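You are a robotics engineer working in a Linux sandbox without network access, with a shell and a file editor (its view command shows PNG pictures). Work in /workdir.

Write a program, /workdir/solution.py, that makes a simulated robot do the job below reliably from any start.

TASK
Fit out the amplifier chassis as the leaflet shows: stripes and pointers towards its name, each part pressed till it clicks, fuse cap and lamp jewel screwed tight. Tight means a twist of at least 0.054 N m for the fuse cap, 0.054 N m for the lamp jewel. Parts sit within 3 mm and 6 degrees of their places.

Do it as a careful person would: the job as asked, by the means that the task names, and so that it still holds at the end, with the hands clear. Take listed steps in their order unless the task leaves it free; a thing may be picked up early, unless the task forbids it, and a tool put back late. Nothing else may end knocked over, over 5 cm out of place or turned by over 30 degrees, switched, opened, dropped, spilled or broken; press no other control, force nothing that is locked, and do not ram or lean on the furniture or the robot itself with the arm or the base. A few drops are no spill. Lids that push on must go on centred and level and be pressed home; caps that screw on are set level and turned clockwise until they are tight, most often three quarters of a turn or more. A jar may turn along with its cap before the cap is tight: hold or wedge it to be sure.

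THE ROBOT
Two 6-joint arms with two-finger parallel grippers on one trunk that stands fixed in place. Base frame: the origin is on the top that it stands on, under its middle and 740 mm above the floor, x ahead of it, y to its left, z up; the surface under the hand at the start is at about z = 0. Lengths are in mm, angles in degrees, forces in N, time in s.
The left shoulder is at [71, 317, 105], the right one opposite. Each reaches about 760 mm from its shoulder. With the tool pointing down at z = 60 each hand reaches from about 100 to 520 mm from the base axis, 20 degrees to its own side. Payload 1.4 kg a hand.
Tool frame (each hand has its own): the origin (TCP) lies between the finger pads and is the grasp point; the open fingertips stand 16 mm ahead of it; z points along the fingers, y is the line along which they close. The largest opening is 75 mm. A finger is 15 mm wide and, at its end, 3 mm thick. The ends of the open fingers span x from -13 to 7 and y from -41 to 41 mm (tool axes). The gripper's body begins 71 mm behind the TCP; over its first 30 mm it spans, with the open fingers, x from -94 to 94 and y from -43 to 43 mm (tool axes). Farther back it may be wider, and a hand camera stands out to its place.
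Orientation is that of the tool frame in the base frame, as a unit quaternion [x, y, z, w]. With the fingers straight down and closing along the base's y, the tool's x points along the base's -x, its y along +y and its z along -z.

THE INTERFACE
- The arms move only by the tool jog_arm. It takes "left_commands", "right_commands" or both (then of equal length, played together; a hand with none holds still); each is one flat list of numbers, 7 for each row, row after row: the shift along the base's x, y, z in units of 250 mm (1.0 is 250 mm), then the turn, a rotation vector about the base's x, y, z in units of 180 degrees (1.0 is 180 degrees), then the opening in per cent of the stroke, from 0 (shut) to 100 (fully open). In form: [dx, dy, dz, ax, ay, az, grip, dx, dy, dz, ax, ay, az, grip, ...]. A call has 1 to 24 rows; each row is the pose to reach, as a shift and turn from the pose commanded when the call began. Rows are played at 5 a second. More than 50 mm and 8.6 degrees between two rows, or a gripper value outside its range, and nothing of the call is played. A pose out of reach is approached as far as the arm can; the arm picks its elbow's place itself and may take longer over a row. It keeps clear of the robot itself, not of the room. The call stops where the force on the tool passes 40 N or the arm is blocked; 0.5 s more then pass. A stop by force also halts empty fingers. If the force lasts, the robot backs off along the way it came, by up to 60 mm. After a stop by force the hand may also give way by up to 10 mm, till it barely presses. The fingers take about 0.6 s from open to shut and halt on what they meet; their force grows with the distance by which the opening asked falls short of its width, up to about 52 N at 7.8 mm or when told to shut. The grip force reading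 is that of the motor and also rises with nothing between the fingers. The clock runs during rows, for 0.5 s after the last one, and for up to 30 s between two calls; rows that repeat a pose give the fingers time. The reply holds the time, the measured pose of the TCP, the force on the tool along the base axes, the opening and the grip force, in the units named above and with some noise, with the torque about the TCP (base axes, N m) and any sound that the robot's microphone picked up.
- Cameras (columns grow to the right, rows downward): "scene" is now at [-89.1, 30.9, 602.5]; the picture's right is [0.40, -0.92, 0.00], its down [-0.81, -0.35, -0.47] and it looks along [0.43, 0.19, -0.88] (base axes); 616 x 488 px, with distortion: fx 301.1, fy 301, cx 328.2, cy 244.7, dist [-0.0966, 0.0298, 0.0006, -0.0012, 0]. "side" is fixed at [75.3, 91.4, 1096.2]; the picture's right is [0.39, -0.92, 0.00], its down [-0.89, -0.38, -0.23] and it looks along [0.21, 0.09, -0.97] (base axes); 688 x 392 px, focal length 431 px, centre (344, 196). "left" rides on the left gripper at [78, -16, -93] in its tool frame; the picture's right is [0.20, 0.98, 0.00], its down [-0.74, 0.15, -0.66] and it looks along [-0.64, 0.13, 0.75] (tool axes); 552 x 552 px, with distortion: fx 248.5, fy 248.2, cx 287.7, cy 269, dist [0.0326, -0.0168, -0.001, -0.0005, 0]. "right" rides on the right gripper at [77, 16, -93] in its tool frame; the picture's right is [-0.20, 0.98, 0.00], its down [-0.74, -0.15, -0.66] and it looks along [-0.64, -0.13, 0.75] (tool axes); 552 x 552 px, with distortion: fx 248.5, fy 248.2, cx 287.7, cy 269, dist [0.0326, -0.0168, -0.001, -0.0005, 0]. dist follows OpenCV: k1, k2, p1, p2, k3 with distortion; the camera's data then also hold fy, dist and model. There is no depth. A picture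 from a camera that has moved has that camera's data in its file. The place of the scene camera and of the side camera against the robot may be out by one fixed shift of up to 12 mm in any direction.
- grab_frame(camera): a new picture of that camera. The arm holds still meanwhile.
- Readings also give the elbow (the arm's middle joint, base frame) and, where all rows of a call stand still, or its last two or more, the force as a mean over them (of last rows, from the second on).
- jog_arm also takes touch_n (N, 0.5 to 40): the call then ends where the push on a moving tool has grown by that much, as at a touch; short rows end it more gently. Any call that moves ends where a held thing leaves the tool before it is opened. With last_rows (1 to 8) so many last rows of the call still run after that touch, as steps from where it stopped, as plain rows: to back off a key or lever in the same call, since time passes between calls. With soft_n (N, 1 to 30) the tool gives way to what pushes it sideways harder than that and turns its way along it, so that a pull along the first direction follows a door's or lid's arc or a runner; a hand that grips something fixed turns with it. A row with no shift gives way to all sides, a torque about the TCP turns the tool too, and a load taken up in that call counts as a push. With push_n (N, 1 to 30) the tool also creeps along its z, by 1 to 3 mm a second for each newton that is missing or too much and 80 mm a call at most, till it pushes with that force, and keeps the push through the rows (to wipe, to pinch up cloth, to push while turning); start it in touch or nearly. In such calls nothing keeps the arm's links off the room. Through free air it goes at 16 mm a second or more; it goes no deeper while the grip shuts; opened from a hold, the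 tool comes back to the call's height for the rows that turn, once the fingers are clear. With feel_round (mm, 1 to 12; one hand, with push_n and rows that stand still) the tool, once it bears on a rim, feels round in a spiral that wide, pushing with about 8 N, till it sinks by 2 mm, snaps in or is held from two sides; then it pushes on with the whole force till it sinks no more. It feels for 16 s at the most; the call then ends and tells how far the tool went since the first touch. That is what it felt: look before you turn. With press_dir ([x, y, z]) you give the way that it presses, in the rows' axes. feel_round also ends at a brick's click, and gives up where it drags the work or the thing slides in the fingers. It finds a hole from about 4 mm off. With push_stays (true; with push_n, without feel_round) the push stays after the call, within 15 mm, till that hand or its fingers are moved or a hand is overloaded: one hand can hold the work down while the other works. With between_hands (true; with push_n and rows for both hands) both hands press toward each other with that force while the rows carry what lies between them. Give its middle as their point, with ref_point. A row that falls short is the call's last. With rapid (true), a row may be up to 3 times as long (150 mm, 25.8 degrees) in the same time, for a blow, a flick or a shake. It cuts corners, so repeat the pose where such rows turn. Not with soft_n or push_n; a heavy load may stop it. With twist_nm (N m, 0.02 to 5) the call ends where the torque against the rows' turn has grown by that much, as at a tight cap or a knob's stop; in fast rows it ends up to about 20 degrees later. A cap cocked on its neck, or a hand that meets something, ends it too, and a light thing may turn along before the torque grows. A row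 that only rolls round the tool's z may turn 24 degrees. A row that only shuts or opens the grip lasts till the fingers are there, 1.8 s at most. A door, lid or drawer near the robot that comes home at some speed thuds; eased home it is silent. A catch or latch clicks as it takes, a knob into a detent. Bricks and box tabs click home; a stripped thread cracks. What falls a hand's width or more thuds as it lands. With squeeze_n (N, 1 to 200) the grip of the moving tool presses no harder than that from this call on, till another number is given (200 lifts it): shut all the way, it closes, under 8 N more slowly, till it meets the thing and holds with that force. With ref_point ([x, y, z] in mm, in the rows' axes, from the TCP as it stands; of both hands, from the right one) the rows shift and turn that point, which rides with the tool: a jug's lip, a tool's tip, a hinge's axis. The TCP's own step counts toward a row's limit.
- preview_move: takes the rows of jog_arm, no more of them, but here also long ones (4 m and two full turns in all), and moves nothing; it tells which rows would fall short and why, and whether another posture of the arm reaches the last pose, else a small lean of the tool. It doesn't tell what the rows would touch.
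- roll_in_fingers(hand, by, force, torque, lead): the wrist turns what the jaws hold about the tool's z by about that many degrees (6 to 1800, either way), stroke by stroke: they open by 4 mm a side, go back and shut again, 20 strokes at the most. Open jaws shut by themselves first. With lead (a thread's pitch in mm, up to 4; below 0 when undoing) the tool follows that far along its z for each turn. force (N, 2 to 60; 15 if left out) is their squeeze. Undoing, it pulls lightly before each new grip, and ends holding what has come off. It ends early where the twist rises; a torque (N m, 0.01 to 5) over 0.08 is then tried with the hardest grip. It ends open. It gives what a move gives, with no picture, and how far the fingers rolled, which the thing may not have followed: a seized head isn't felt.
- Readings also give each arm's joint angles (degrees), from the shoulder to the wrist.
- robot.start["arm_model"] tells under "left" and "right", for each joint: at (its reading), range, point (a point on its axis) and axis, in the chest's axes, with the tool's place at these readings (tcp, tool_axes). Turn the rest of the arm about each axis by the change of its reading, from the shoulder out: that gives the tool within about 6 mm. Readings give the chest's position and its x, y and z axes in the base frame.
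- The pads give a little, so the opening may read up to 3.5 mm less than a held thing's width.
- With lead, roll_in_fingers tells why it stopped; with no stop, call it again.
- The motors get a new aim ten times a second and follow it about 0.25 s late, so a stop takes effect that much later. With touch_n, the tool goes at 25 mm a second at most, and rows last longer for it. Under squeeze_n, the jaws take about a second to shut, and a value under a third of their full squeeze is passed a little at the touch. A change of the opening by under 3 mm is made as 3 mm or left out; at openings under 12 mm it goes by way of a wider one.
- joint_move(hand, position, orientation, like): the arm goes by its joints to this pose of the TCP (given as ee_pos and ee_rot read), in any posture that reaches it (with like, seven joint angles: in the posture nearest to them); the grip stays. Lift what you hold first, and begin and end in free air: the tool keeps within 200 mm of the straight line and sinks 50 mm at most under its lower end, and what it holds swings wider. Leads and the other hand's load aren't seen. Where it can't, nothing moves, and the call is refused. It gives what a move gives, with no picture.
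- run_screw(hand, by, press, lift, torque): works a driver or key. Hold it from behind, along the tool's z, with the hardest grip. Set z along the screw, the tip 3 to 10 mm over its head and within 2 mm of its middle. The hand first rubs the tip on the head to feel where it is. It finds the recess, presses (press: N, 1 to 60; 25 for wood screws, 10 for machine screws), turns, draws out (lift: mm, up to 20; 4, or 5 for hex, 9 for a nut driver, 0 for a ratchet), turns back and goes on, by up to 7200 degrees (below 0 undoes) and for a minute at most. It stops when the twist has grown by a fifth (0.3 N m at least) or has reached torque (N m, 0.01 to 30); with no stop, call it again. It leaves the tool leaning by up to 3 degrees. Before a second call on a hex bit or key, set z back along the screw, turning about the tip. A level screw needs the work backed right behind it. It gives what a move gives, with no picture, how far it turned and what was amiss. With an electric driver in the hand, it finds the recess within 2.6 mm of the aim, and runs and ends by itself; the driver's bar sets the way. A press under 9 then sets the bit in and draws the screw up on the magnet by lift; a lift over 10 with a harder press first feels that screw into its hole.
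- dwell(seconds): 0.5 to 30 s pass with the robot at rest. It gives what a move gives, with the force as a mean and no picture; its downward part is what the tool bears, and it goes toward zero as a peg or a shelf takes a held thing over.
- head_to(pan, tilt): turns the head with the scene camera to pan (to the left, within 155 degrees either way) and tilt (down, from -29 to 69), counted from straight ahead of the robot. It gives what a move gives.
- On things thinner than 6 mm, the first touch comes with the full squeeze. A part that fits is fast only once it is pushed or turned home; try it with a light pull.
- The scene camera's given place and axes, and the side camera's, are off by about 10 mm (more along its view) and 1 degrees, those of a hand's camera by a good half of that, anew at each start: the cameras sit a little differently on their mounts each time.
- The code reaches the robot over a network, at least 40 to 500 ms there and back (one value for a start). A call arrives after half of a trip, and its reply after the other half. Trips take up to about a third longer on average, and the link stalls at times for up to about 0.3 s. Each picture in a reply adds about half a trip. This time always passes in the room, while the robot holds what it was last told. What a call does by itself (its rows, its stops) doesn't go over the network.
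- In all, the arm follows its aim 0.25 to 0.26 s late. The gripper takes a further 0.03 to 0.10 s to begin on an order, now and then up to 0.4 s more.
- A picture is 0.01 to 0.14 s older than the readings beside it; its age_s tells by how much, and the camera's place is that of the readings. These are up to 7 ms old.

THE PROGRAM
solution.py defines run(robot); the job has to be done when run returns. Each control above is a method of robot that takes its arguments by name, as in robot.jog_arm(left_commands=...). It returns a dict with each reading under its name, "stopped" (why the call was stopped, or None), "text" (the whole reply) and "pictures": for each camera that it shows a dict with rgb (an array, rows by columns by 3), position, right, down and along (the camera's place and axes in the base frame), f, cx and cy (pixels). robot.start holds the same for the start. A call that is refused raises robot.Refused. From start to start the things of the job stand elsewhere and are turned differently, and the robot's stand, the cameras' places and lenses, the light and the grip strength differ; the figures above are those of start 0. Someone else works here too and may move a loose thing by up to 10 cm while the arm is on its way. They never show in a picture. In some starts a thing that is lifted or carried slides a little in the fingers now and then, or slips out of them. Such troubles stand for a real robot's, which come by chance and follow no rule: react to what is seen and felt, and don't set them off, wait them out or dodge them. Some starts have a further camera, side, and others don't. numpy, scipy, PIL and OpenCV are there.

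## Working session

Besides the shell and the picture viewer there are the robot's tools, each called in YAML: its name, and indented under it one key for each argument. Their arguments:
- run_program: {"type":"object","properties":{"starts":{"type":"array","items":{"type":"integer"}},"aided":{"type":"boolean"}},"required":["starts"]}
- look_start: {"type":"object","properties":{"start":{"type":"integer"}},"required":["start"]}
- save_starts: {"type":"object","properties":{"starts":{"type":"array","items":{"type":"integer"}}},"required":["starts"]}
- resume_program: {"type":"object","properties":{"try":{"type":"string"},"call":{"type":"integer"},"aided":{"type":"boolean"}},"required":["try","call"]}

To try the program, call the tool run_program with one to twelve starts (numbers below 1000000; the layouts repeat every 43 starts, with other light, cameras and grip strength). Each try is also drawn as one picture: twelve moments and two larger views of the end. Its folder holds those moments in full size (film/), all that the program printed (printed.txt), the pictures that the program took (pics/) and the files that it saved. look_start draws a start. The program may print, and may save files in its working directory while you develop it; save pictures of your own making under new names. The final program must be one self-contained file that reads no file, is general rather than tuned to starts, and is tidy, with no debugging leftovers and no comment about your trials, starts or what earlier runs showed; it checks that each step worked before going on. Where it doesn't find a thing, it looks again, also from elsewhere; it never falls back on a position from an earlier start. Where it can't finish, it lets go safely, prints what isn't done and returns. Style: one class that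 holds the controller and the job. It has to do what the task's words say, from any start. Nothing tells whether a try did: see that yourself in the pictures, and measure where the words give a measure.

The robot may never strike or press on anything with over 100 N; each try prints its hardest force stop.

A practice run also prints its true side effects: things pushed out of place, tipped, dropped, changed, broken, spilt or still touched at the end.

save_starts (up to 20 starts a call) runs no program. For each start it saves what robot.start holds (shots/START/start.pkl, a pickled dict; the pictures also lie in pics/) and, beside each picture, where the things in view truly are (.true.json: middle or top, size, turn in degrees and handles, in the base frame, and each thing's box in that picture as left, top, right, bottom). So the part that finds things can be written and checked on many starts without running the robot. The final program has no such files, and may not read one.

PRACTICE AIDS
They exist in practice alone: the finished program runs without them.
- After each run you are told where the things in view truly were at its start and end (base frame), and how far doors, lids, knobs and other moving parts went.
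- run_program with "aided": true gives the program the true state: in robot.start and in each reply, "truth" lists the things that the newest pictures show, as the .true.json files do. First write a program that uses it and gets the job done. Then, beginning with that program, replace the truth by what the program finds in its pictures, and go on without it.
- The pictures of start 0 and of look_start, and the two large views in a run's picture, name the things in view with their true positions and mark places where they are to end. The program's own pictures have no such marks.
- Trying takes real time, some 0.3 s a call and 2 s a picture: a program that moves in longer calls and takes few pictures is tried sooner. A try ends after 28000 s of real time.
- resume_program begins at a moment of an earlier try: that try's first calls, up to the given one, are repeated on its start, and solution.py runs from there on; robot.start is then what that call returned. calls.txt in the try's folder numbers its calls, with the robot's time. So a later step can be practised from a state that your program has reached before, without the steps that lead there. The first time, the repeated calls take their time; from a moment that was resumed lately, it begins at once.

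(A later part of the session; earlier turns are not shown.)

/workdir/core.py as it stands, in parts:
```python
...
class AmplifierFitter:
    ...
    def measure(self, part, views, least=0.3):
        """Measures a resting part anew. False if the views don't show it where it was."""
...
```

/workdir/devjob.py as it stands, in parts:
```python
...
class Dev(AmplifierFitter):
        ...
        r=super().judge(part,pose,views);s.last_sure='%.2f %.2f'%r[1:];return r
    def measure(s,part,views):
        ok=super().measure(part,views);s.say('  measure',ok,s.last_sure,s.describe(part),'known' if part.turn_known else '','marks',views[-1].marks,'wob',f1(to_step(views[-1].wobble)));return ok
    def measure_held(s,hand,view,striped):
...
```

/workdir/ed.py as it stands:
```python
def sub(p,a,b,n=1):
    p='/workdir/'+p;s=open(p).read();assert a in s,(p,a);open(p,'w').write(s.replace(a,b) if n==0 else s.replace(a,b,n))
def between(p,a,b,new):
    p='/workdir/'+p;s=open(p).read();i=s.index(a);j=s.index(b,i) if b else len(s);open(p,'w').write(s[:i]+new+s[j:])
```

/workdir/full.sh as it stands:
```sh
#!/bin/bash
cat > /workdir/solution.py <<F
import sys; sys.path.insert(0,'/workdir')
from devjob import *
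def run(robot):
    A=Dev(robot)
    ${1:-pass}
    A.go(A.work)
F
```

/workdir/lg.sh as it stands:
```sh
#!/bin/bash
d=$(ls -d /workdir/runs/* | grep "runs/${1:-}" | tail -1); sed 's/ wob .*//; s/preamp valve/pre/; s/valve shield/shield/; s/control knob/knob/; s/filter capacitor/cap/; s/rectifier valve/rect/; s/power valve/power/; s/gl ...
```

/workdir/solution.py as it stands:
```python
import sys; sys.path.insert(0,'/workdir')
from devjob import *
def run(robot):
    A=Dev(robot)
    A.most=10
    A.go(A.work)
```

run_program:
  starts: [1,5,8,10,11,16,20,32]
  aided: true

```text
start 1: the program ran to its end; ended at 85 s after 43 calls; force stops 0; side effects: none; picture: runs/031_start1/film.png
truly, at the start (base frame, mm): filter capacitor middle [340.0, 640.0, 44.0], turned -87.0 degrees; filter capacitor middle [340.0, 480.0, 44.0], turned -80.0 degrees; rectifier valve middle [397.0, 674.0, 23.0], turned -112.0 degrees; power valve middle [417.0, 560.0, 51.0], turned -97.0 degrees; power valve middle [417.0, 480.0, 51.0], turned -95.0 degrees; preamp valve middle [263.0, 640.0, 38.0], turned -81.0 degrees; preamp valve middle [263.0, 560.0, 38.0], turned -102.0 degrees; preamp valve middle [263.0, 480.0, 38.0], turned -82.0 degrees; valve shield middle [417.0, 20.0, 37.0], turned -83.0 degrees; valve shield middle [417.0, -60.0, 37.0], turned -91.0 degrees; valve shield middle [417.0, -140.0, 37.0], turned -95.0 degrees; control knob middle [340.0, 20.0, 15.0], turned -95.0 degrees; control knob middle [340.0, -60.0, 15.0], turned -96.0 degrees; control knob middle [340.0, -140.0, 15.0], turned -91.0 degrees; fuse cap middle [263.0, -60.0, 18.0], turned -90.0 degrees; lamp jewel middle [263.0, -140.0, 15.0], turned -90.0 degrees
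truly, at the end (base frame, mm): filter capacitor middle [340.0, 640.0, 44.0], turned -87.0 degrees; filter capacitor middle [340.0, 480.0, 44.0], turned -80.0 degrees; rectifier valve middle [397.0, 674.0, 23.0], turned -112.0 degrees; power valve middle [417.0, 560.0, 51.0], turned -97.0 degrees; power valve middle [417.0, 480.0, 51.0], turned -95.0 degrees; preamp valve middle [263.0, 640.0, 38.0], turned -81.0 degrees; preamp valve middle [263.0, 560.0, 38.0], turned -102.0 degrees; preamp valve middle [263.0, 480.0, 38.0], turned -82.0 degrees; valve shield middle [417.0, 20.0, 37.0], turned -83.0 degrees; valve shield middle [417.0, -60.0, 37.0], turned -91.0 degrees; valve shield middle [417.0, -140.0, 37.0], turned -95.0 degrees; control knob middle [340.0, 20.0, 15.0], turned -95.0 degrees; control knob middle [340.0, -60.0, 15.0], turned -96.0 degrees; control knob middle [340.0, -140.0, 15.0], turned -91.0 degrees; fuse cap middle [263.0, -60.0, 18.0], turned -90.0 degrees; lamp jewel middle [263.0, -140.0, 15.0], turned -90.0 degrees
Traceback (most recent call last):
  File "/workdir/devjob.py", line 106, in go
    try: what()
         ~~~~^^
  File "/workdir/core.py", line 2085, in work
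    if self.persist(self.survey, lambda: self.surveyed, 3):
       ~~~~~~~~~~~~^^^^^^^^^^^^^^^^^^^^^^^^^^^^^^^^^^^^^^^
  File "/workdir/core.py", line 2065, in persist
    action()
    ~~~~~~^^
  File "/workdir/core.py", line 2006, in survey
    if not self.measure(part, near(part), 0.36):
           ~~~~~~~~~~~~^^^^^^^^^^^^^^^^^^^^^^^^
TypeError: Dev.measure() takes 3 positional arguments but 4 were given

done 0

start 5: the program ran to its end; ended at 87 s after 43 calls; force stops 0; side effects: none; picture: runs/031_start5/film.png
truly, at the start (base frame, mm): filter capacitor middle [328.0, 623.0, 21.0], turned -89.0 degrees; filter capacitor middle [340.0, 430.0, 44.0], turned -80.0 degrees; rectifier valve middle [420.0, 623.0, 24.0], turned -66.0 degrees; power valve middle [417.0, 510.0, 51.0], turned -97.0 degrees; power valve middle [417.0, 430.0, 51.0], turned -95.0 degrees; preamp valve middle [263.0, 590.0, 38.0], turned -81.0 degrees; preamp valve middle [263.0, 510.0, 38.0], turned -102.0 degrees; preamp valve middle [263.0, 430.0, 38.0], turned -82.0 degrees; valve shield middle [417.0, -30.0, 37.0], turned -83.0 degrees; valve shield middle [417.0, -110.0, 37.0], turned -91.0 degrees; valve shield middle [417.0, -190.0, 37.0], turned -95.0 degrees; control knob middle [340.0, -30.0, 15.0], turned -95.0 degrees; control knob middle [340.0, -110.0, 15.0], turned -96.0 degrees; control knob middle [340.0, -190.0, 15.0], turned -91.0 degrees; fuse cap middle [263.0, -110.0, 18.0], turned -90.0 degrees; lamp jewel middle [263.0, -190.0, 15.0], turned -90.0 degrees
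truly, at the end (base frame, mm): filter capacitor middle [328.0, 623.0, 21.0], turned -89.0 degrees; filter capacitor middle [340.0, 430.0, 44.0], turned -80.0 degrees; rectifier valve middle [420.0, 623.0, 24.0], turned -66.0 degrees; power valve middle [417.0, 510.0, 51.0], turned -97.0 degrees; power valve middle [417.0, 430.0, 51.0], turned -95.0 degrees; preamp valve middle [263.0, 590.0, 38.0], turned -81.0 degrees; preamp valve middle [263.0, 510.0, 38.0], turned -102.0 degrees; preamp valve middle [263.0, 430.0, 38.0], turned -82.0 degrees; valve shield middle [417.0, -30.0, 37.0], turned -83.0 degrees; valve shield middle [417.0, -110.0, 37.0], turned -91.0 degrees; valve shield middle [417.0, -190.0, 37.0], turned -95.0 degrees; control knob middle [340.0, -30.0, 15.0], turned -95.0 degrees; control knob middle [340.0, -110.0, 15.0], turned -96.0 degrees; control knob middle [340.0, -190.0, 15.0], turned -91.0 degrees; fuse cap middle [263.0, -110.0, 18.0], turned -90.0 degrees; lamp jewel middle [263.0, -190.0, 15.0], turned -90.0 degrees
Traceback (most recent call last):
  File "/workdir/devjob.py", line 106, in go
    try: what()
         ~~~~^^
  File "/workdir/core.py", line 2085, in work
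    if self.persist(self.survey, lambda: self.surveyed, 3):
       ~~~~~~~~~~~~^^^^^^^^^^^^^^^^^^^^^^^^^^^^^^^^^^^^^^^
  File "/workdir/core.py", line 2065, in persist
    action()
    ~~~~~~^^
  File "/workdir/core.py", line 2006, in survey
    if not self.measure(part, near(part), 0.36):
           ~~~~~~~~~~~~^^^^^^^^^^^^^^^^^^^^^^^^
TypeError: Dev.measure() takes 3 positional arguments but 4 were given

done 0

start 8: the program ran to its end; ended at 98 s after 44 calls; force stops 0; side effects: none; picture: runs/031_start8/film.png
truly, at the start (base frame, mm): filter capacitor middle [327.0, 623.0, 21.0], turned -89.0 degrees; filter capacitor middle [340.0, 430.0, 44.0], turned -80.0 degrees; rectifier valve middle [417.0, 590.0, 56.0], turned -83.0 degrees; power valve middle [424.0, 555.0, 21.0], turned 89.0 degrees; power valve middle [417.0, 430.0, 51.0], turned -95.0 degrees; preamp valve middle [263.0, 590.0, 38.0], turned -81.0 degrees; preamp valve middle [263.0, 510.0, 38.0], turned -102.0 degrees; preamp valve middle [263.0, 430.0, 38.0], turned -82.0 degrees; valve shield middle [417.0, -30.0, 37.0], turned -83.0 degrees; valve shield middle [417.0, -110.0, 37.0], turned -91.0 degrees; valve shield middle [417.0, -190.0, 37.0], turned -95.0 degrees; control knob middle [340.0, -30.0, 15.0], turned -95.0 degrees; control knob middle [340.0, -110.0, 15.0], turned -96.0 degrees; control knob middle [340.0, -190.0, 15.0], turned -91.0 degrees; fuse cap middle [263.0, -110.0, 18.0], turned -90.0 degrees; lamp jewel middle [263.0, -190.0, 15.0], turned -90.0 degrees
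truly, at the end (base frame, mm): filter capacitor middle [327.0, 623.0, 21.0], turned -89.0 degrees; filter capacitor middle [340.0, 430.0, 44.0], turned -80.0 degrees; rectifier valve middle [417.0, 590.0, 56.0], turned -83.0 degrees; power valve middle [424.0, 555.0, 21.0], turned 89.0 degrees; power valve middle [417.0, 430.0, 51.0], turned -95.0 degrees; preamp valve middle [263.0, 590.0, 38.0], turned -81.0 degrees; preamp valve middle [263.0, 510.0, 38.0], turned -102.0 degrees; preamp valve middle [263.0, 430.0, 38.0], turned -82.0 degrees; valve shield middle [417.0, -30.0, 37.0], turned -83.0 degrees; valve shield middle [417.0, -110.0, 37.0], turned -91.0 degrees; valve shield middle [417.0, -190.0, 37.0], turned -95.0 degrees; control knob middle [340.0, -30.0, 15.0], turned -95.0 degrees; control knob middle [340.0, -110.0, 15.0], turned -96.0 degrees; control knob middle [340.0, -190.0, 15.0], turned -91.0 degrees; fuse cap middle [263.0, -110.0, 18.0], turned -90.0 degrees; lamp jewel middle [263.0, -190.0, 15.0], turned -90.0 degrees
Traceback (most recent call last):
  File "/workdir/devjob.py", line 106, in go
    try: what()
         ~~~~^^
  File "/workdir/core.py", line 2085, in work
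    if self.persist(self.survey, lambda: self.surveyed, 3):
       ~~~~~~~~~~~~^^^^^^^^^^^^^^^^^^^^^^^^^^^^^^^^^^^^^^^
  File "/workdir/core.py", line 2065, in persist
    action()
    ~~~~~~^^
  File "/workdir/core.py", line 2006, in survey
    if not self.measure(part, near(part), 0.36):
           ~~~~~~~~~~~~^^^^^^^^^^^^^^^^^^^^^^^^
TypeError: Dev.measure() takes 3 positional arguments but 4 were given

done 0

start 10: the program ran to its end; ended at 86 s after 43 calls; force stops 0; side effects: none; picture: runs/031_start10/film.png
truly, at the start (base frame, mm): filter capacitor middle [340.0, 690.0, 44.0], turned -87.0 degrees; filter capacitor middle [340.0, 530.0, 44.0], turned -80.0 degrees; rectifier valve middle [400.0, 728.0, 25.0], turned -87.0 degrees; power valve middle [421.0, 669.0, 33.0], turned 132.0 degrees; power valve middle [417.0, 530.0, 51.0], turned -95.0 degrees; preamp valve middle [263.0, 690.0, 38.0], turned -81.0 degrees; preamp valve middle [263.0, 610.0, 38.0], turned -102.0 degrees; preamp valve middle [263.0, 530.0, 38.0], turned -82.0 degrees; valve shield middle [417.0, 70.0, 37.0], turned -83.0 degrees; valve shield middle [417.0, -10.0, 37.0], turned -91.0 degrees; valve shield middle [417.0, -90.0, 37.0], turned -95.0 degrees; control knob middle [340.0, 70.0, 15.0], turned -95.0 degrees; control knob middle [340.0, -10.0, 15.0], turned -96.0 degrees; control knob middle [340.0, -90.0, 15.0], turned -91.0 degrees; fuse cap middle [263.0, -10.0, 18.0], turned -90.0 degrees; lamp jewel middle [263.0, -90.0, 15.0], turned -90.0 degrees
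truly, at the end (base frame, mm): filter capacitor middle [340.0, 690.0, 44.0], turned -87.0 degrees; filter capacitor middle [340.0, 530.0, 44.0], turned -80.0 degrees; rectifier valve middle [400.0, 728.0, 25.0], turned -87.0 degrees; power valve middle [421.0, 669.0, 33.0], turned 132.0 degrees; power valve middle [417.0, 530.0, 51.0], turned -95.0 degrees; preamp valve middle [263.0, 690.0, 38.0], turned -81.0 degrees; preamp valve middle [263.0, 610.0, 38.0], turned -102.0 degrees; preamp valve middle [263.0, 530.0, 38.0], turned -82.0 degrees; valve shield middle [417.0, 70.0, 37.0], turned -83.0 degrees; valve shield middle [417.0, -10.0, 37.0], turned -91.0 degrees; valve shield middle [417.0, -90.0, 37.0], turned -95.0 degrees; control knob middle [340.0, 70.0, 15.0], turned -95.0 degrees; control knob middle [340.0, -10.0, 15.0], turned -96.0 degrees; control knob middle [340.0, -90.0, 15.0], turned -91.0 degrees; fuse cap middle [263.0, -10.0, 18.0], turned -90.0 degrees; lamp jewel middle [263.0, -90.0, 15.0], turned -90.0 degrees
Traceback (most recent call last):
  File "/workdir/devjob.py", line 106, in go
    try: what()
         ~~~~^^
  File "/workdir/core.py", line 2085, in work
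    if self.persist(self.survey, lambda: self.surveyed, 3):
       ~~~~~~~~~~~~^^^^^^^^^^^^^^^^^^^^^^^^^^^^^^^^^^^^^^^
  File "/workdir/core.py", line 2065, in persist
    action()
    ~~~~~~^^
  File "/workdir/core.py", line 2006, in survey
    if not self.measure(part, near(part), 0.36):
           ~~~~~~~~~~~~^^^^^^^^^^^^^^^^^^^^^^^^
TypeError: Dev.measure() takes 3 positional arguments but 4 were given

done 0

start 11: the program ran to its end; ended at 105 s after 43 calls; force stops 0; side effects: none; picture: runs/031_start11/film.png
truly, at the start (base frame, mm): filter capacitor middle [338.0, 678.0, 21.0], turned 90.0 degrees; filter capacitor middle [340.0, 480.0, 44.0], turned -80.0 degrees; rectifier valve middle [448.0, 573.0, 24.0], turned -159.0 degrees; power valve middle [416.0, 559.0, 51.0], turned -96.0 degrees; power valve middle [417.0, 480.0, 51.0], turned -95.0 degrees; preamp valve middle [263.0, 640.0, 38.0], turned -81.0 degrees; preamp valve middle [263.0, 560.0, 38.0], turned -102.0 degrees; preamp valve middle [263.0, 480.0, 38.0], turned -82.0 degrees; valve shield middle [417.0, 20.0, 37.0], turned -83.0 degrees; valve shield middle [417.0, -60.0, 37.0], turned -91.0 degrees; valve shield middle [417.0, -140.0, 37.0], turned -95.0 degrees; control knob middle [340.0, 20.0, 15.0], turned -95.0 degrees; control knob middle [340.0, -60.0, 15.0], turned -96.0 degrees; control knob middle [340.0, -140.0, 15.0], turned -91.0 degrees; fuse cap middle [263.0, -60.0, 18.0], turned -90.0 degrees; lamp jewel middle [263.0, -140.0, 15.0], turned -90.0 degrees
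truly, at the end (base frame, mm): filter capacitor middle [338.0, 678.0, 21.0], turned 90.0 degrees; filter capacitor middle [340.0, 480.0, 44.0], turned -80.0 degrees; rectifier valve middle [448.0, 573.0, 24.0], turned -159.0 degrees; power valve middle [416.0, 559.0, 51.0], turned -96.0 degrees; power valve middle [417.0, 480.0, 51.0], turned -95.0 degrees; preamp valve middle [263.0, 640.0, 38.0], turned -81.0 degrees; preamp valve middle [263.0, 560.0, 38.0], turned -102.0 degrees; preamp valve middle [263.0, 480.0, 38.0], turned -82.0 degrees; valve shield middle [417.0, 20.0, 37.0], turned -83.0 degrees; valve shield middle [417.0, -60.0, 37.0], turned -91.0 degrees; valve shield middle [417.0, -140.0, 37.0], turned -95.0 degrees; control knob middle [340.0, 20.0, 15.0], turned -95.0 degrees; control knob middle [340.0, -60.0, 15.0], turned -96.0 degrees; control knob middle [340.0, -140.0, 15.0], turned -91.0 degrees; fuse cap middle [263.0, -60.0, 18.0], turned -90.0 degrees; lamp jewel middle [263.0, -140.0, 15.0], turned -90.0 degrees
Traceback (most recent call last):
  File "/workdir/devjob.py", line 106, in go
    try: what()
         ~~~~^^
  File "/workdir/core.py", line 2085, in work
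    if self.persist(self.survey, lambda: self.surveyed, 3):
       ~~~~~~~~~~~~^^^^^^^^^^^^^^^^^^^^^^^^^^^^^^^^^^^^^^^
  File "/workdir/core.py", line 2065, in persist
    action()
    ~~~~~~^^
  File "/workdir/core.py", line 2006, in survey
    if not self.measure(part, near(part), 0.36):
           ~~~~~~~~~~~~^^^^^^^^^^^^^^^^^^^^^^^^
TypeError: Dev.measure() takes 3 positional arguments but 4 were given

done 0

start 16: the program ran to its end; ended at 100 s after 43 calls; force stops 0; side effects: none; picture: runs/031_start16/film.png
truly, at the start (base frame, mm): filter capacitor middle [290.0, 590.0, 44.0], turned -87.0 degrees; filter capacitor middle [290.0, 430.0, 44.0], turned -80.0 degrees; rectifier valve middle [386.0, 620.0, 24.0], turned 118.0 degrees; power valve middle [292.0, 686.0, 16.0], turned 95.0 degrees; power valve middle [367.0, 430.0, 51.0], turned -95.0 degrees; preamp valve middle [213.0, 590.0, 38.0], turned -81.0 degrees; preamp valve middle [213.0, 510.0, 38.0], turned -102.0 degrees; preamp valve middle [213.0, 430.0, 38.0], turned -82.0 degrees; valve shield middle [367.0, -30.0, 37.0], turned -83.0 degrees; valve shield middle [367.0, -110.0, 37.0], turned -91.0 degrees; valve shield middle [367.0, -190.0, 37.0], turned -95.0 degrees; control knob middle [290.0, -30.0, 15.0], turned -95.0 degrees; control knob middle [290.0, -110.0, 15.0], turned -96.0 degrees; control knob middle [290.0, -190.0, 15.0], turned -91.0 degrees; fuse cap middle [213.0, -110.0, 18.0], turned -90.0 degrees; lamp jewel middle [213.0, -190.0, 15.0], turned -90.0 degrees
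truly, at the end (base frame, mm): filter capacitor middle [290.0, 590.0, 44.0], turned -87.0 degrees; filter capacitor middle [290.0, 430.0, 44.0], turned -80.0 degrees; rectifier valve middle [386.0, 620.0, 24.0], turned 118.0 degrees; power valve middle [292.0, 686.0, 16.0], turned 95.0 degrees; power valve middle [367.0, 430.0, 51.0], turned -95.0 degrees; preamp valve middle [213.0, 590.0, 38.0], turned -81.0 degrees; preamp valve middle [213.0, 510.0, 38.0], turned -102.0 degrees; preamp valve middle [213.0, 430.0, 38.0], turned -82.0 degrees; valve shield middle [367.0, -30.0, 37.0], turned -83.0 degrees; valve shield middle [367.0, -110.0, 37.0], turned -91.0 degrees; valve shield middle [367.0, -190.0, 37.0], turned -95.0 degrees; control knob middle [290.0, -30.0, 15.0], turned -95.0 degrees; control knob middle [290.0, -110.0, 15.0], turned -96.0 degrees; control knob middle [290.0, -190.0, 15.0], turned -91.0 degrees; fuse cap middle [213.0, -110.0, 18.0], turned -90.0 degrees; lamp jewel middle [213.0, -190.0, 15.0], turned -90.0 degrees
Traceback (most recent call last):
  File "/workdir/devjob.py", line 106, in go
    try: what()
         ~~~~^^
  File "/workdir/core.py", line 2085, in work
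    if self.persist(self.survey, lambda: self.surveyed, 3):
       ~~~~~~~~~~~~^^^^^^^^^^^^^^^^^^^^^^^^^^^^^^^^^^^^^^^
  File "/workdir/core.py", line 2065, in persist
    action()
    ~~~~~~^^
  File "/workdir/core.py", line 2006, in survey
    if not self.measure(part, near(part), 0.36):
           ~~~~~~~~~~~~^^^^^^^^^^^^^^^^^^^^^^^^
TypeError: Dev.measure() takes 3 positional arguments but 4 were given

done 0

start 20: the program ran to its end; ended at 75 s after 41 calls; force stops 0; side effects: none; picture: runs/031_start20/film.png
truly, at the start (base frame, mm): filter capacitor middle [351.0, 429.0, 42.0], turned -19.0 degrees; filter capacitor middle [340.0, 230.0, 44.0], turned -80.0 degrees; rectifier valve middle [429.0, 430.0, 25.0], turned -43.0 degrees; power valve middle [422.0, 355.0, 21.0], turned -83.0 degrees; power valve middle [417.0, 230.0, 51.0], turned -95.0 degrees; preamp valve middle [263.0, 390.0, 38.0], turned -81.0 degrees; preamp valve middle [263.0, 310.0, 38.0], turned -102.0 degrees; preamp valve middle [263.0, 230.0, 38.0], turned -82.0 degrees; valve shield middle [417.0, -230.0, 37.0], turned -83.0 degrees; valve shield middle [417.0, -310.0, 37.0], turned -91.0 degrees; valve shield middle [417.0, -390.0, 37.0], turned -95.0 degrees; control knob middle [340.0, -230.0, 15.0], turned -95.0 degrees; control knob middle [340.0, -310.0, 15.0], turned -96.0 degrees; control knob middle [340.0, -390.0, 15.0], turned -91.0 degrees; fuse cap middle [263.0, -310.0, 18.0], turned -90.0 degrees; lamp jewel middle [263.0, -390.0, 15.0], turned -90.0 degrees
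truly, at the end (base frame, mm): filter capacitor middle [351.0, 429.0, 42.0], turned -19.0 degrees; filter capacitor middle [340.0, 230.0, 44.0], turned -80.0 degrees; rectifier valve middle [429.0, 430.0, 25.0], turned -43.0 degrees; power valve middle [422.0, 355.0, 21.0], turned -83.0 degrees; power valve middle [417.0, 230.0, 51.0], turned -95.0 degrees; preamp valve middle [263.0, 390.0, 38.0], turned -81.0 degrees; preamp valve middle [263.0, 310.0, 38.0], turned -102.0 degrees; preamp valve middle [263.0, 230.0, 38.0], turned -82.0 degrees; valve shield middle [417.0, -230.0, 37.0], turned -83.0 degrees; valve shield middle [417.0, -310.0, 37.0], turned -91.0 degrees; valve shield middle [417.0, -390.0, 37.0], turned -95.0 degrees; control knob middle [340.0, -230.0, 15.0], turned -95.0 degrees; control knob middle [340.0, -310.0, 15.0], turned -96.0 degrees; control knob middle [340.0, -390.0, 15.0], turned -91.0 degrees; fuse cap middle [263.0, -310.0, 18.0], turned -90.0 degrees; lamp jewel middle [263.0, -390.0, 15.0], turned -90.0 degrees
Traceback (most recent call last):
  File "/workdir/devjob.py", line 106, in go
    try: what()
         ~~~~^^
  File "/workdir/core.py", line 2085, in work
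    if self.persist(self.survey, lambda: self.surveyed, 3):
       ~~~~~~~~~~~~^^^^^^^^^^^^^^^^^^^^^^^^^^^^^^^^^^^^^^^
  File "/workdir/core.py", line 2065, in persist
    action()
    ~~~~~~^^
  File "/workdir/core.py", line 2006, in survey
    if not self.measure(part, near(part), 0.36):
           ~~~~~~~~~~~~^^^^^^^^^^^^^^^^^^^^^^^^
TypeError: Dev.measure() takes 3 positional arguments but 4 were given

done 0

start 32: the program ran to its end; ended at 75 s after 40 calls; force stops 0; side effects: none; picture: runs/031_start32/film.png
truly, at the start (base frame, mm): filter capacitor middle [347.0, 533.0, 17.0], turned -86.0 degrees; filter capacitor middle [340.0, 230.0, 44.0], turned -80.0 degrees; rectifier valve middle [444.0, 349.0, 25.0], turned -80.0 degrees; power valve middle [417.0, 310.0, 51.0], turned -97.0 degrees; power valve middle [417.0, 230.0, 51.0], turned -95.0 degrees; preamp valve middle [263.0, 390.0, 38.0], turned -81.0 degrees; preamp valve middle [263.0, 310.0, 38.0], turned -102.0 degrees; preamp valve middle [263.0, 230.0, 38.0], turned -82.0 degrees; valve shield middle [417.0, -230.0, 37.0], turned -83.0 degrees; valve shield middle [417.0, -310.0, 37.0], turned -91.0 degrees; valve shield middle [417.0, -390.0, 37.0], turned -95.0 degrees; control knob middle [340.0, -230.0, 15.0], turned -95.0 degrees; control knob middle [340.0, -310.0, 15.0], turned -96.0 degrees; control knob middle [340.0, -390.0, 15.0], turned -91.0 degrees; fuse cap middle [263.0, -310.0, 18.0], turned -90.0 degrees; lamp jewel middle [263.0, -390.0, 15.0], turned -90.0 degrees
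truly, at the end (base frame, mm): filter capacitor middle [347.0, 533.0, 17.0], turned -86.0 degrees; filter capacitor middle [340.0, 230.0, 44.0], turned -80.0 degrees; rectifier valve middle [444.0, 349.0, 25.0], turned -80.0 degrees; power valve middle [417.0, 310.0, 51.0], turned -97.0 degrees; power valve middle [417.0, 230.0, 51.0], turned -95.0 degrees; preamp valve middle [263.0, 390.0, 38.0], turned -81.0 degrees; preamp valve middle [263.0, 310.0, 38.0], turned -102.0 degrees; preamp valve middle [263.0, 230.0, 38.0], turned -82.0 degrees; valve shield middle [417.0, -230.0, 37.0], turned -83.0 degrees; valve shield middle [417.0, -310.0, 37.0], turned -91.0 degrees; valve shield middle [417.0, -390.0, 37.0], turned -95.0 degrees; control knob middle [340.0, -230.0, 15.0], turned -95.0 degrees; control knob middle [340.0, -310.0, 15.0], turned -96.0 degrees; control knob middle [340.0, -390.0, 15.0], turned -91.0 degrees; fuse cap middle [263.0, -310.0, 18.0], turned -90.0 degrees; lamp jewel middle [263.0, -390.0, 15.0], turned -90.0 degrees
Traceback (most recent call last):
  File "/workdir/devjob.py", line 106, in go
    try: what()
         ~~~~^^
  File "/workdir/core.py", line 2085, in work
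    if self.persist(self.survey, lambda: self.surveyed, 3):
       ~~~~~~~~~~~~^^^^^^^^^^^^^^^^^^^^^^^^^^^^^^^^^^^^^^^
  File "/workdir/core.py", line 2065, in persist
    action()
    ~~~~~~^^
  File "/workdir/core.py", line 2006, in survey
    if not self.measure(part, near(part), 0.36):
           ~~~~~~~~~~~~^^^^^^^^^^^^^^^^^^^^^^^^
TypeError: Dev.measure() takes 3 positional arguments but 4 were given

done 0
```

```bash
cd /workdir; python3 - <<'E'
from ed import *
sub('devjob.py','''    def measure(s,part,views):
        ok=super().measure(part,views)''','''    def measure(s,part,views,*a):
        ok=super().measure(part,views,*a)''')
E
rm -rf runs/031_*; ./full.sh "A.most=10;A.stop_after=4"; python3 -m pyflakes core.py 2>/dev/null | head
```

```text
(no output)
```

run_program:
  starts: [32]
  aided: true

```text
start 32: the program ran to its end; ended at 701 s after 302 calls; force stops 0; side effects: none; picture: runs/032_start32/film.png
truly, at the start (base frame, mm): filter capacitor middle [347.0, 533.0, 17.0], turned -86.0 degrees; filter capacitor middle [340.0, 230.0, 44.0], turned -80.0 degrees; rectifier valve middle [444.0, 349.0, 25.0], turned -80.0 degrees; power valve middle [417.0, 310.0, 51.0], turned -97.0 degrees; power valve middle [417.0, 230.0, 51.0], turned -95.0 degrees; preamp valve middle [263.0, 390.0, 38.0], turned -81.0 degrees; preamp valve middle [263.0, 310.0, 38.0], turned -102.0 degrees; preamp valve middle [263.0, 230.0, 38.0], turned -82.0 degrees; valve shield middle [417.0, -230.0, 37.0], turned -83.0 degrees; valve shield middle [417.0, -310.0, 37.0], turned -91.0 degrees; valve shield middle [417.0, -390.0, 37.0], turned -95.0 degrees; control knob middle [340.0, -230.0, 15.0], turned -95.0 degrees; control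 knob middle [340.0, -310.0, 15.0], turned -96.0 degrees; control knob middle [340.0, -390.0, 15.0], turned -91.0 degrees; fuse cap middle [263.0, -310.0, 18.0], turned -90.0 degrees; lamp jewel middle [263.0, -390.0, 15.0], turned -90.0 degrees
truly, at the end (base frame, mm): glass fuse middle [263.0, -230.0, 21.0], turned -90.0 degrees; filter capacitor middle [413.0, 31.0, 87.0], turned -90.0 degrees; filter capacitor middle [413.0, -31.0, 87.0], turned -89.0 degrees; rectifier valve middle [341.0, 108.0, 99.0], turned -90.0 degrees; power valve middle [340.0, 40.0, 94.0], turned -90.0 degrees; power valve middle [340.0, -28.0, 94.0], turned -90.0 degrees; preamp valve middle [263.0, 390.0, 38.0], turned -81.0 degrees; preamp valve middle [263.0, 310.0, 38.0], turned -103.0 degrees; preamp valve middle [263.0, 230.0, 38.0], turned -82.0 degrees; valve shield middle [417.0, -230.0, 37.0], turned -83.0 degrees; valve shield middle [417.0, -310.0, 37.0], turned -91.0 degrees; valve shield middle [417.0, -390.0, 37.0], turned -95.0 degrees; control knob middle [340.0, -230.0, 15.0], turned -95.0 degrees; control knob middle [340.0, -310.0, 15.0], turned -96.0 degrees; control knob middle [340.0, -390.0, 15.0], turned -91.0 degrees; fuse cap middle [263.0, -310.0, 18.0], turned -90.0 degrees
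a filter capacitor is not where it was
done 5
```

```bash
cd /workdir; W=150 ./lg.sh "032_start32\$" | awk '($1>=44 && $1<=145)' | grep -v -E "gap|settle|===|heard|opening" | cut -c1-150 | sed -n '1,5p;16,60p'; ./lg.sh "032_start32\$" | grep -E "felt|lower" | tr '\n' ';'; ./full.sh "A.most=10"
```

```text
 49 100s match cap at [45.8 536.9 -33.1] yaw -175.8 tilt 89.8 head -175 | err [1.9 0.8 0] T 4 tilt 90 foot -53
 49 100s LOCATE rect [76.1 391.1 -43]
 49 100s match rect at [151.2 363.7 -21.5] yaw 46.9 tilt 90.9 head -165 | err [-0.1 2.1 2.8] T 10 tilt 95 foot -56
 57 122s match rect at [152.1 364.3 -22.3] yaw 26.6 tilt 92.9 head -163 | err [1.2 1.3 0.2] T 10 tilt 95 foot -56
 61 131s m True 0.71 0.55 cap at [0 230.7 -43] yaw 9.3 | err [0 0.7 0] T 10 tilt 0 foot -43 known marks 0
 87 193s PICK left cap at [45.2 537.1 -33.1] yaw -175.7 tilt 89.8 head -175 | err [1.4 1 0] T 4 tilt 90 foot -53
 94 212s m False 01 0.13 cap at [45.2 537.1 -33.1] yaw -175.7 tilt 89.8 head -175 | err [55 41.2 0] T -162 tilt 90 foot -55 marks 0
 95 214s SETBACK a cap is not where it was
 95 214s LOCATE cap [45.2 537.1 -33.1]
 103 228s match cap at [-10.9 505.3 -34.5] yaw 18.6 tilt 90.3 head -162 | err [-0.1 1.8 -1.8] T -162 tilt 90 foot -55
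 111 245s match cap at [-9.4 503.6 -32.8] yaw -162 tilt 89.7 head -162 | err [1.4 0.2 0.4] T -162 tilt 90 foot -55
 111 245s plan cap [-9.4 503.6 -32.8] left cost 21.8 tilt 50 az -180 h 58 yaw 320 via [76.3 390.9 -43] 0.5s
 111 245s PICK left cap at [-9.4 503.6 -32.8] yaw -162 tilt 89.7 head -162 | err [1.4 0.2 0.4] T -162 tilt 90 foot -55
 115 259s m True 0.43 0.71 cap at [-9.7 504.3 -32.6] yaw 17.9 tilt 90 head -162 | err [1.1 0.8 0.4] T -162 tilt 90 foot -55 marks 0
 118 265s m True 0.09 0.74 cap at [-9.9 504.2 -32.2] yaw 18 tilt 90.3 head -162 | err [0.9 0.7 0.6] T -162 tilt 90 foot -55 marks 0
 120 269s PUT [76.4 390.9 -43] yaw 320
 126 287s held cap at [75.7 389.6 -18] yaw -40 tilt 0.3 | err [-1.1 0.5 1] T 25 tilt 1 foot -19 sup 0.75 0.51 apart 0.5 marks 0
 128 294s lower [3.9 -0.6 12.2] F [-0.4 -0.7 1.5]
 129 296s felt 0.9
 132 301s held cap at [77.8 390 -26.1] yaw -39.6 tilt 0.3 | err [-1.1 1 0.9] T 25 tilt 1 foot -27 sup 0.74 0.51 apart 0.5 marks 0
 134 309s lower [1.3 0 -1.2] F [-1.6 -0.2 1.6]
 139 315s m True 0.36 0.61 cap at [77.3 391.8 -42.9] yaw 32.1 | err [-2.6 1.8 0.1] T 25 tilt 0 foot -43 marks 0
 143 322s m True 0.66 0.61 cap at [77.8 390.8 -43.2] yaw 25.1 | err [-2.2 0.8 -0.2] T 25 tilt 0 foot -43 known marks 0
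 143 322s plan cap [77.8 390.8 -43.2] left cost 6.1 tilt 20 az 0 h 63 yaw 0 final 0.2s
 143 322s PICK left cap at [77.8 390.8 -43.2] yaw 25.1 | err [-2.2 0.8 -0.2] T 25 tilt 0 foot -43
 81 180s lower [0 -0.7 10.4] F [0.8 0.5 0.8]; 128 294s lower [3.9 -0.6 12.2] F [-0.4 -0.7 1.5]; 129 296s felt 0.9; 134 309s lower [1.3 0 -1.2] F [-1.6 -0.2 1.6]; 163 374s lower [0.3 0 10.7] F [-1.2 0.7 3.2]; 192 440s lower [0.3 -0.3 10.1] F [1.2 -0.9 3.8]; 221 510s lower [0.3 -1 10] F [-0.4 1.7 1.5]; 252 590s lower [3 -2.1 12.5] F [0.1 -0.7 1.3]; 253 592s felt 1.2; 260 611s lower [0.5 1.1 -1] F [-1 -0.5 1]; 295 686s lower [0.2 0.6 10.6] F [0 0.3 3.9];
```

```bash
cd /workdir && ls && cat solution.py && cat full.sh sm.sh lg.sh && wc -l src/*.py
```

```text
__pycache__
build.py
close.pkl
core.py
data.pkl
dev.py
devfit.py
devjob.py
ed.py
err.py
fake.py
fing.py
fm.pkl
full.sh
kin0.py
lab.py
lg.sh
log.txt
lying.pkl
marks.py
mkclose.py
mkdata.py
mklying.py
mkpairs.py
mont.py
pairs.pkl
pics
poses6.pkl
prof.pkl
prof.py
prof2.py
res.sh
runs
rv.py
sfm.pkl
sfm.py
shots
show.sh
sm.sh
solution.py
src
src_v1
src_v2
st
start0
t1.py
t10.py
t11.py
t12.py
t2.py
t20.py
t21.py
t22.py
t23.py
t24.py
t25.py
t26.py
t27.py
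t28.py
t29.py
t3.py
t30.py
t31.py
t32.py
t33.py
t4.py
t5.py
t6.py
t7.py
t8.py
t9.py
tab.py
tab2.py
tpairs.py
tplan.py
v
views6.pkl
vis.py
import sys; sys.path.insert(0,'/workdir')
from devjob import *
def run(robot):
    A=Dev(robot)
    A.most=10
    A.go(A.work)
#!/bin/bash
cat > /workdir/solution.py <<F
import sys; sys.path.insert(0,'/workdir')
from devjob import *
def run(robot):
    A=Dev(robot)
    ${1:-pass}
    A.go(A.work)
F
#!/bin/bash
# one line a start: setbacks and other notable events
for d in /workdir/runs/${1}_start${2:-*}; do b=$(basename $d); echo "== $b $(tail -1 $d/log.txt)"; ./lg.sh $b$ 2>/dev/null | grep -E "SETB|SLID|Traceback|Error|left the|thud|press False" | awk '{$2="";print}' | sed 's/SETBACK //; s/held \(.*\) at .*SLID/\1 SLID/; s/ marks.*//; s/press False.*/pF/' | cut -c1-${W:-70} | tr '\n' ';' | cut -c1-${T:-900}; echo; done
#!/bin/bash
d=$(ls -d /workdir/runs/* | grep "runs/${1:-}" | tail -1); sed 's/ wob .*//; s/preamp valve/pre/; s/valve shield/shield/; s/control knob/knob/; s/filter capacitor/cap/; s/rectifier valve/rect/; s/power valve/power/; s/glass fuse/fuse/; s/lamp jewel/jewel/; s/measure/m/; s/  */ /g; s/ tilt 0.[01] / /;s/true yaw/T/; s/-0\.0/0/g; s/\.0\b//g' $d/log.txt | cut -c1-${W:-200}
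    15 src/a_head.py
    71 src/b_const.py
   101 src/b_kinds.py
   459 src/c_math.py
   212 src/d_class.py
   136 src/e_plan.py
   287 src/f_see.py
   296 src/g_find.py
   147 src/h_move.py
   223 src/i_hand.py
   141 src/j_job.py
     4 src/z_run.py
  2092 total
```

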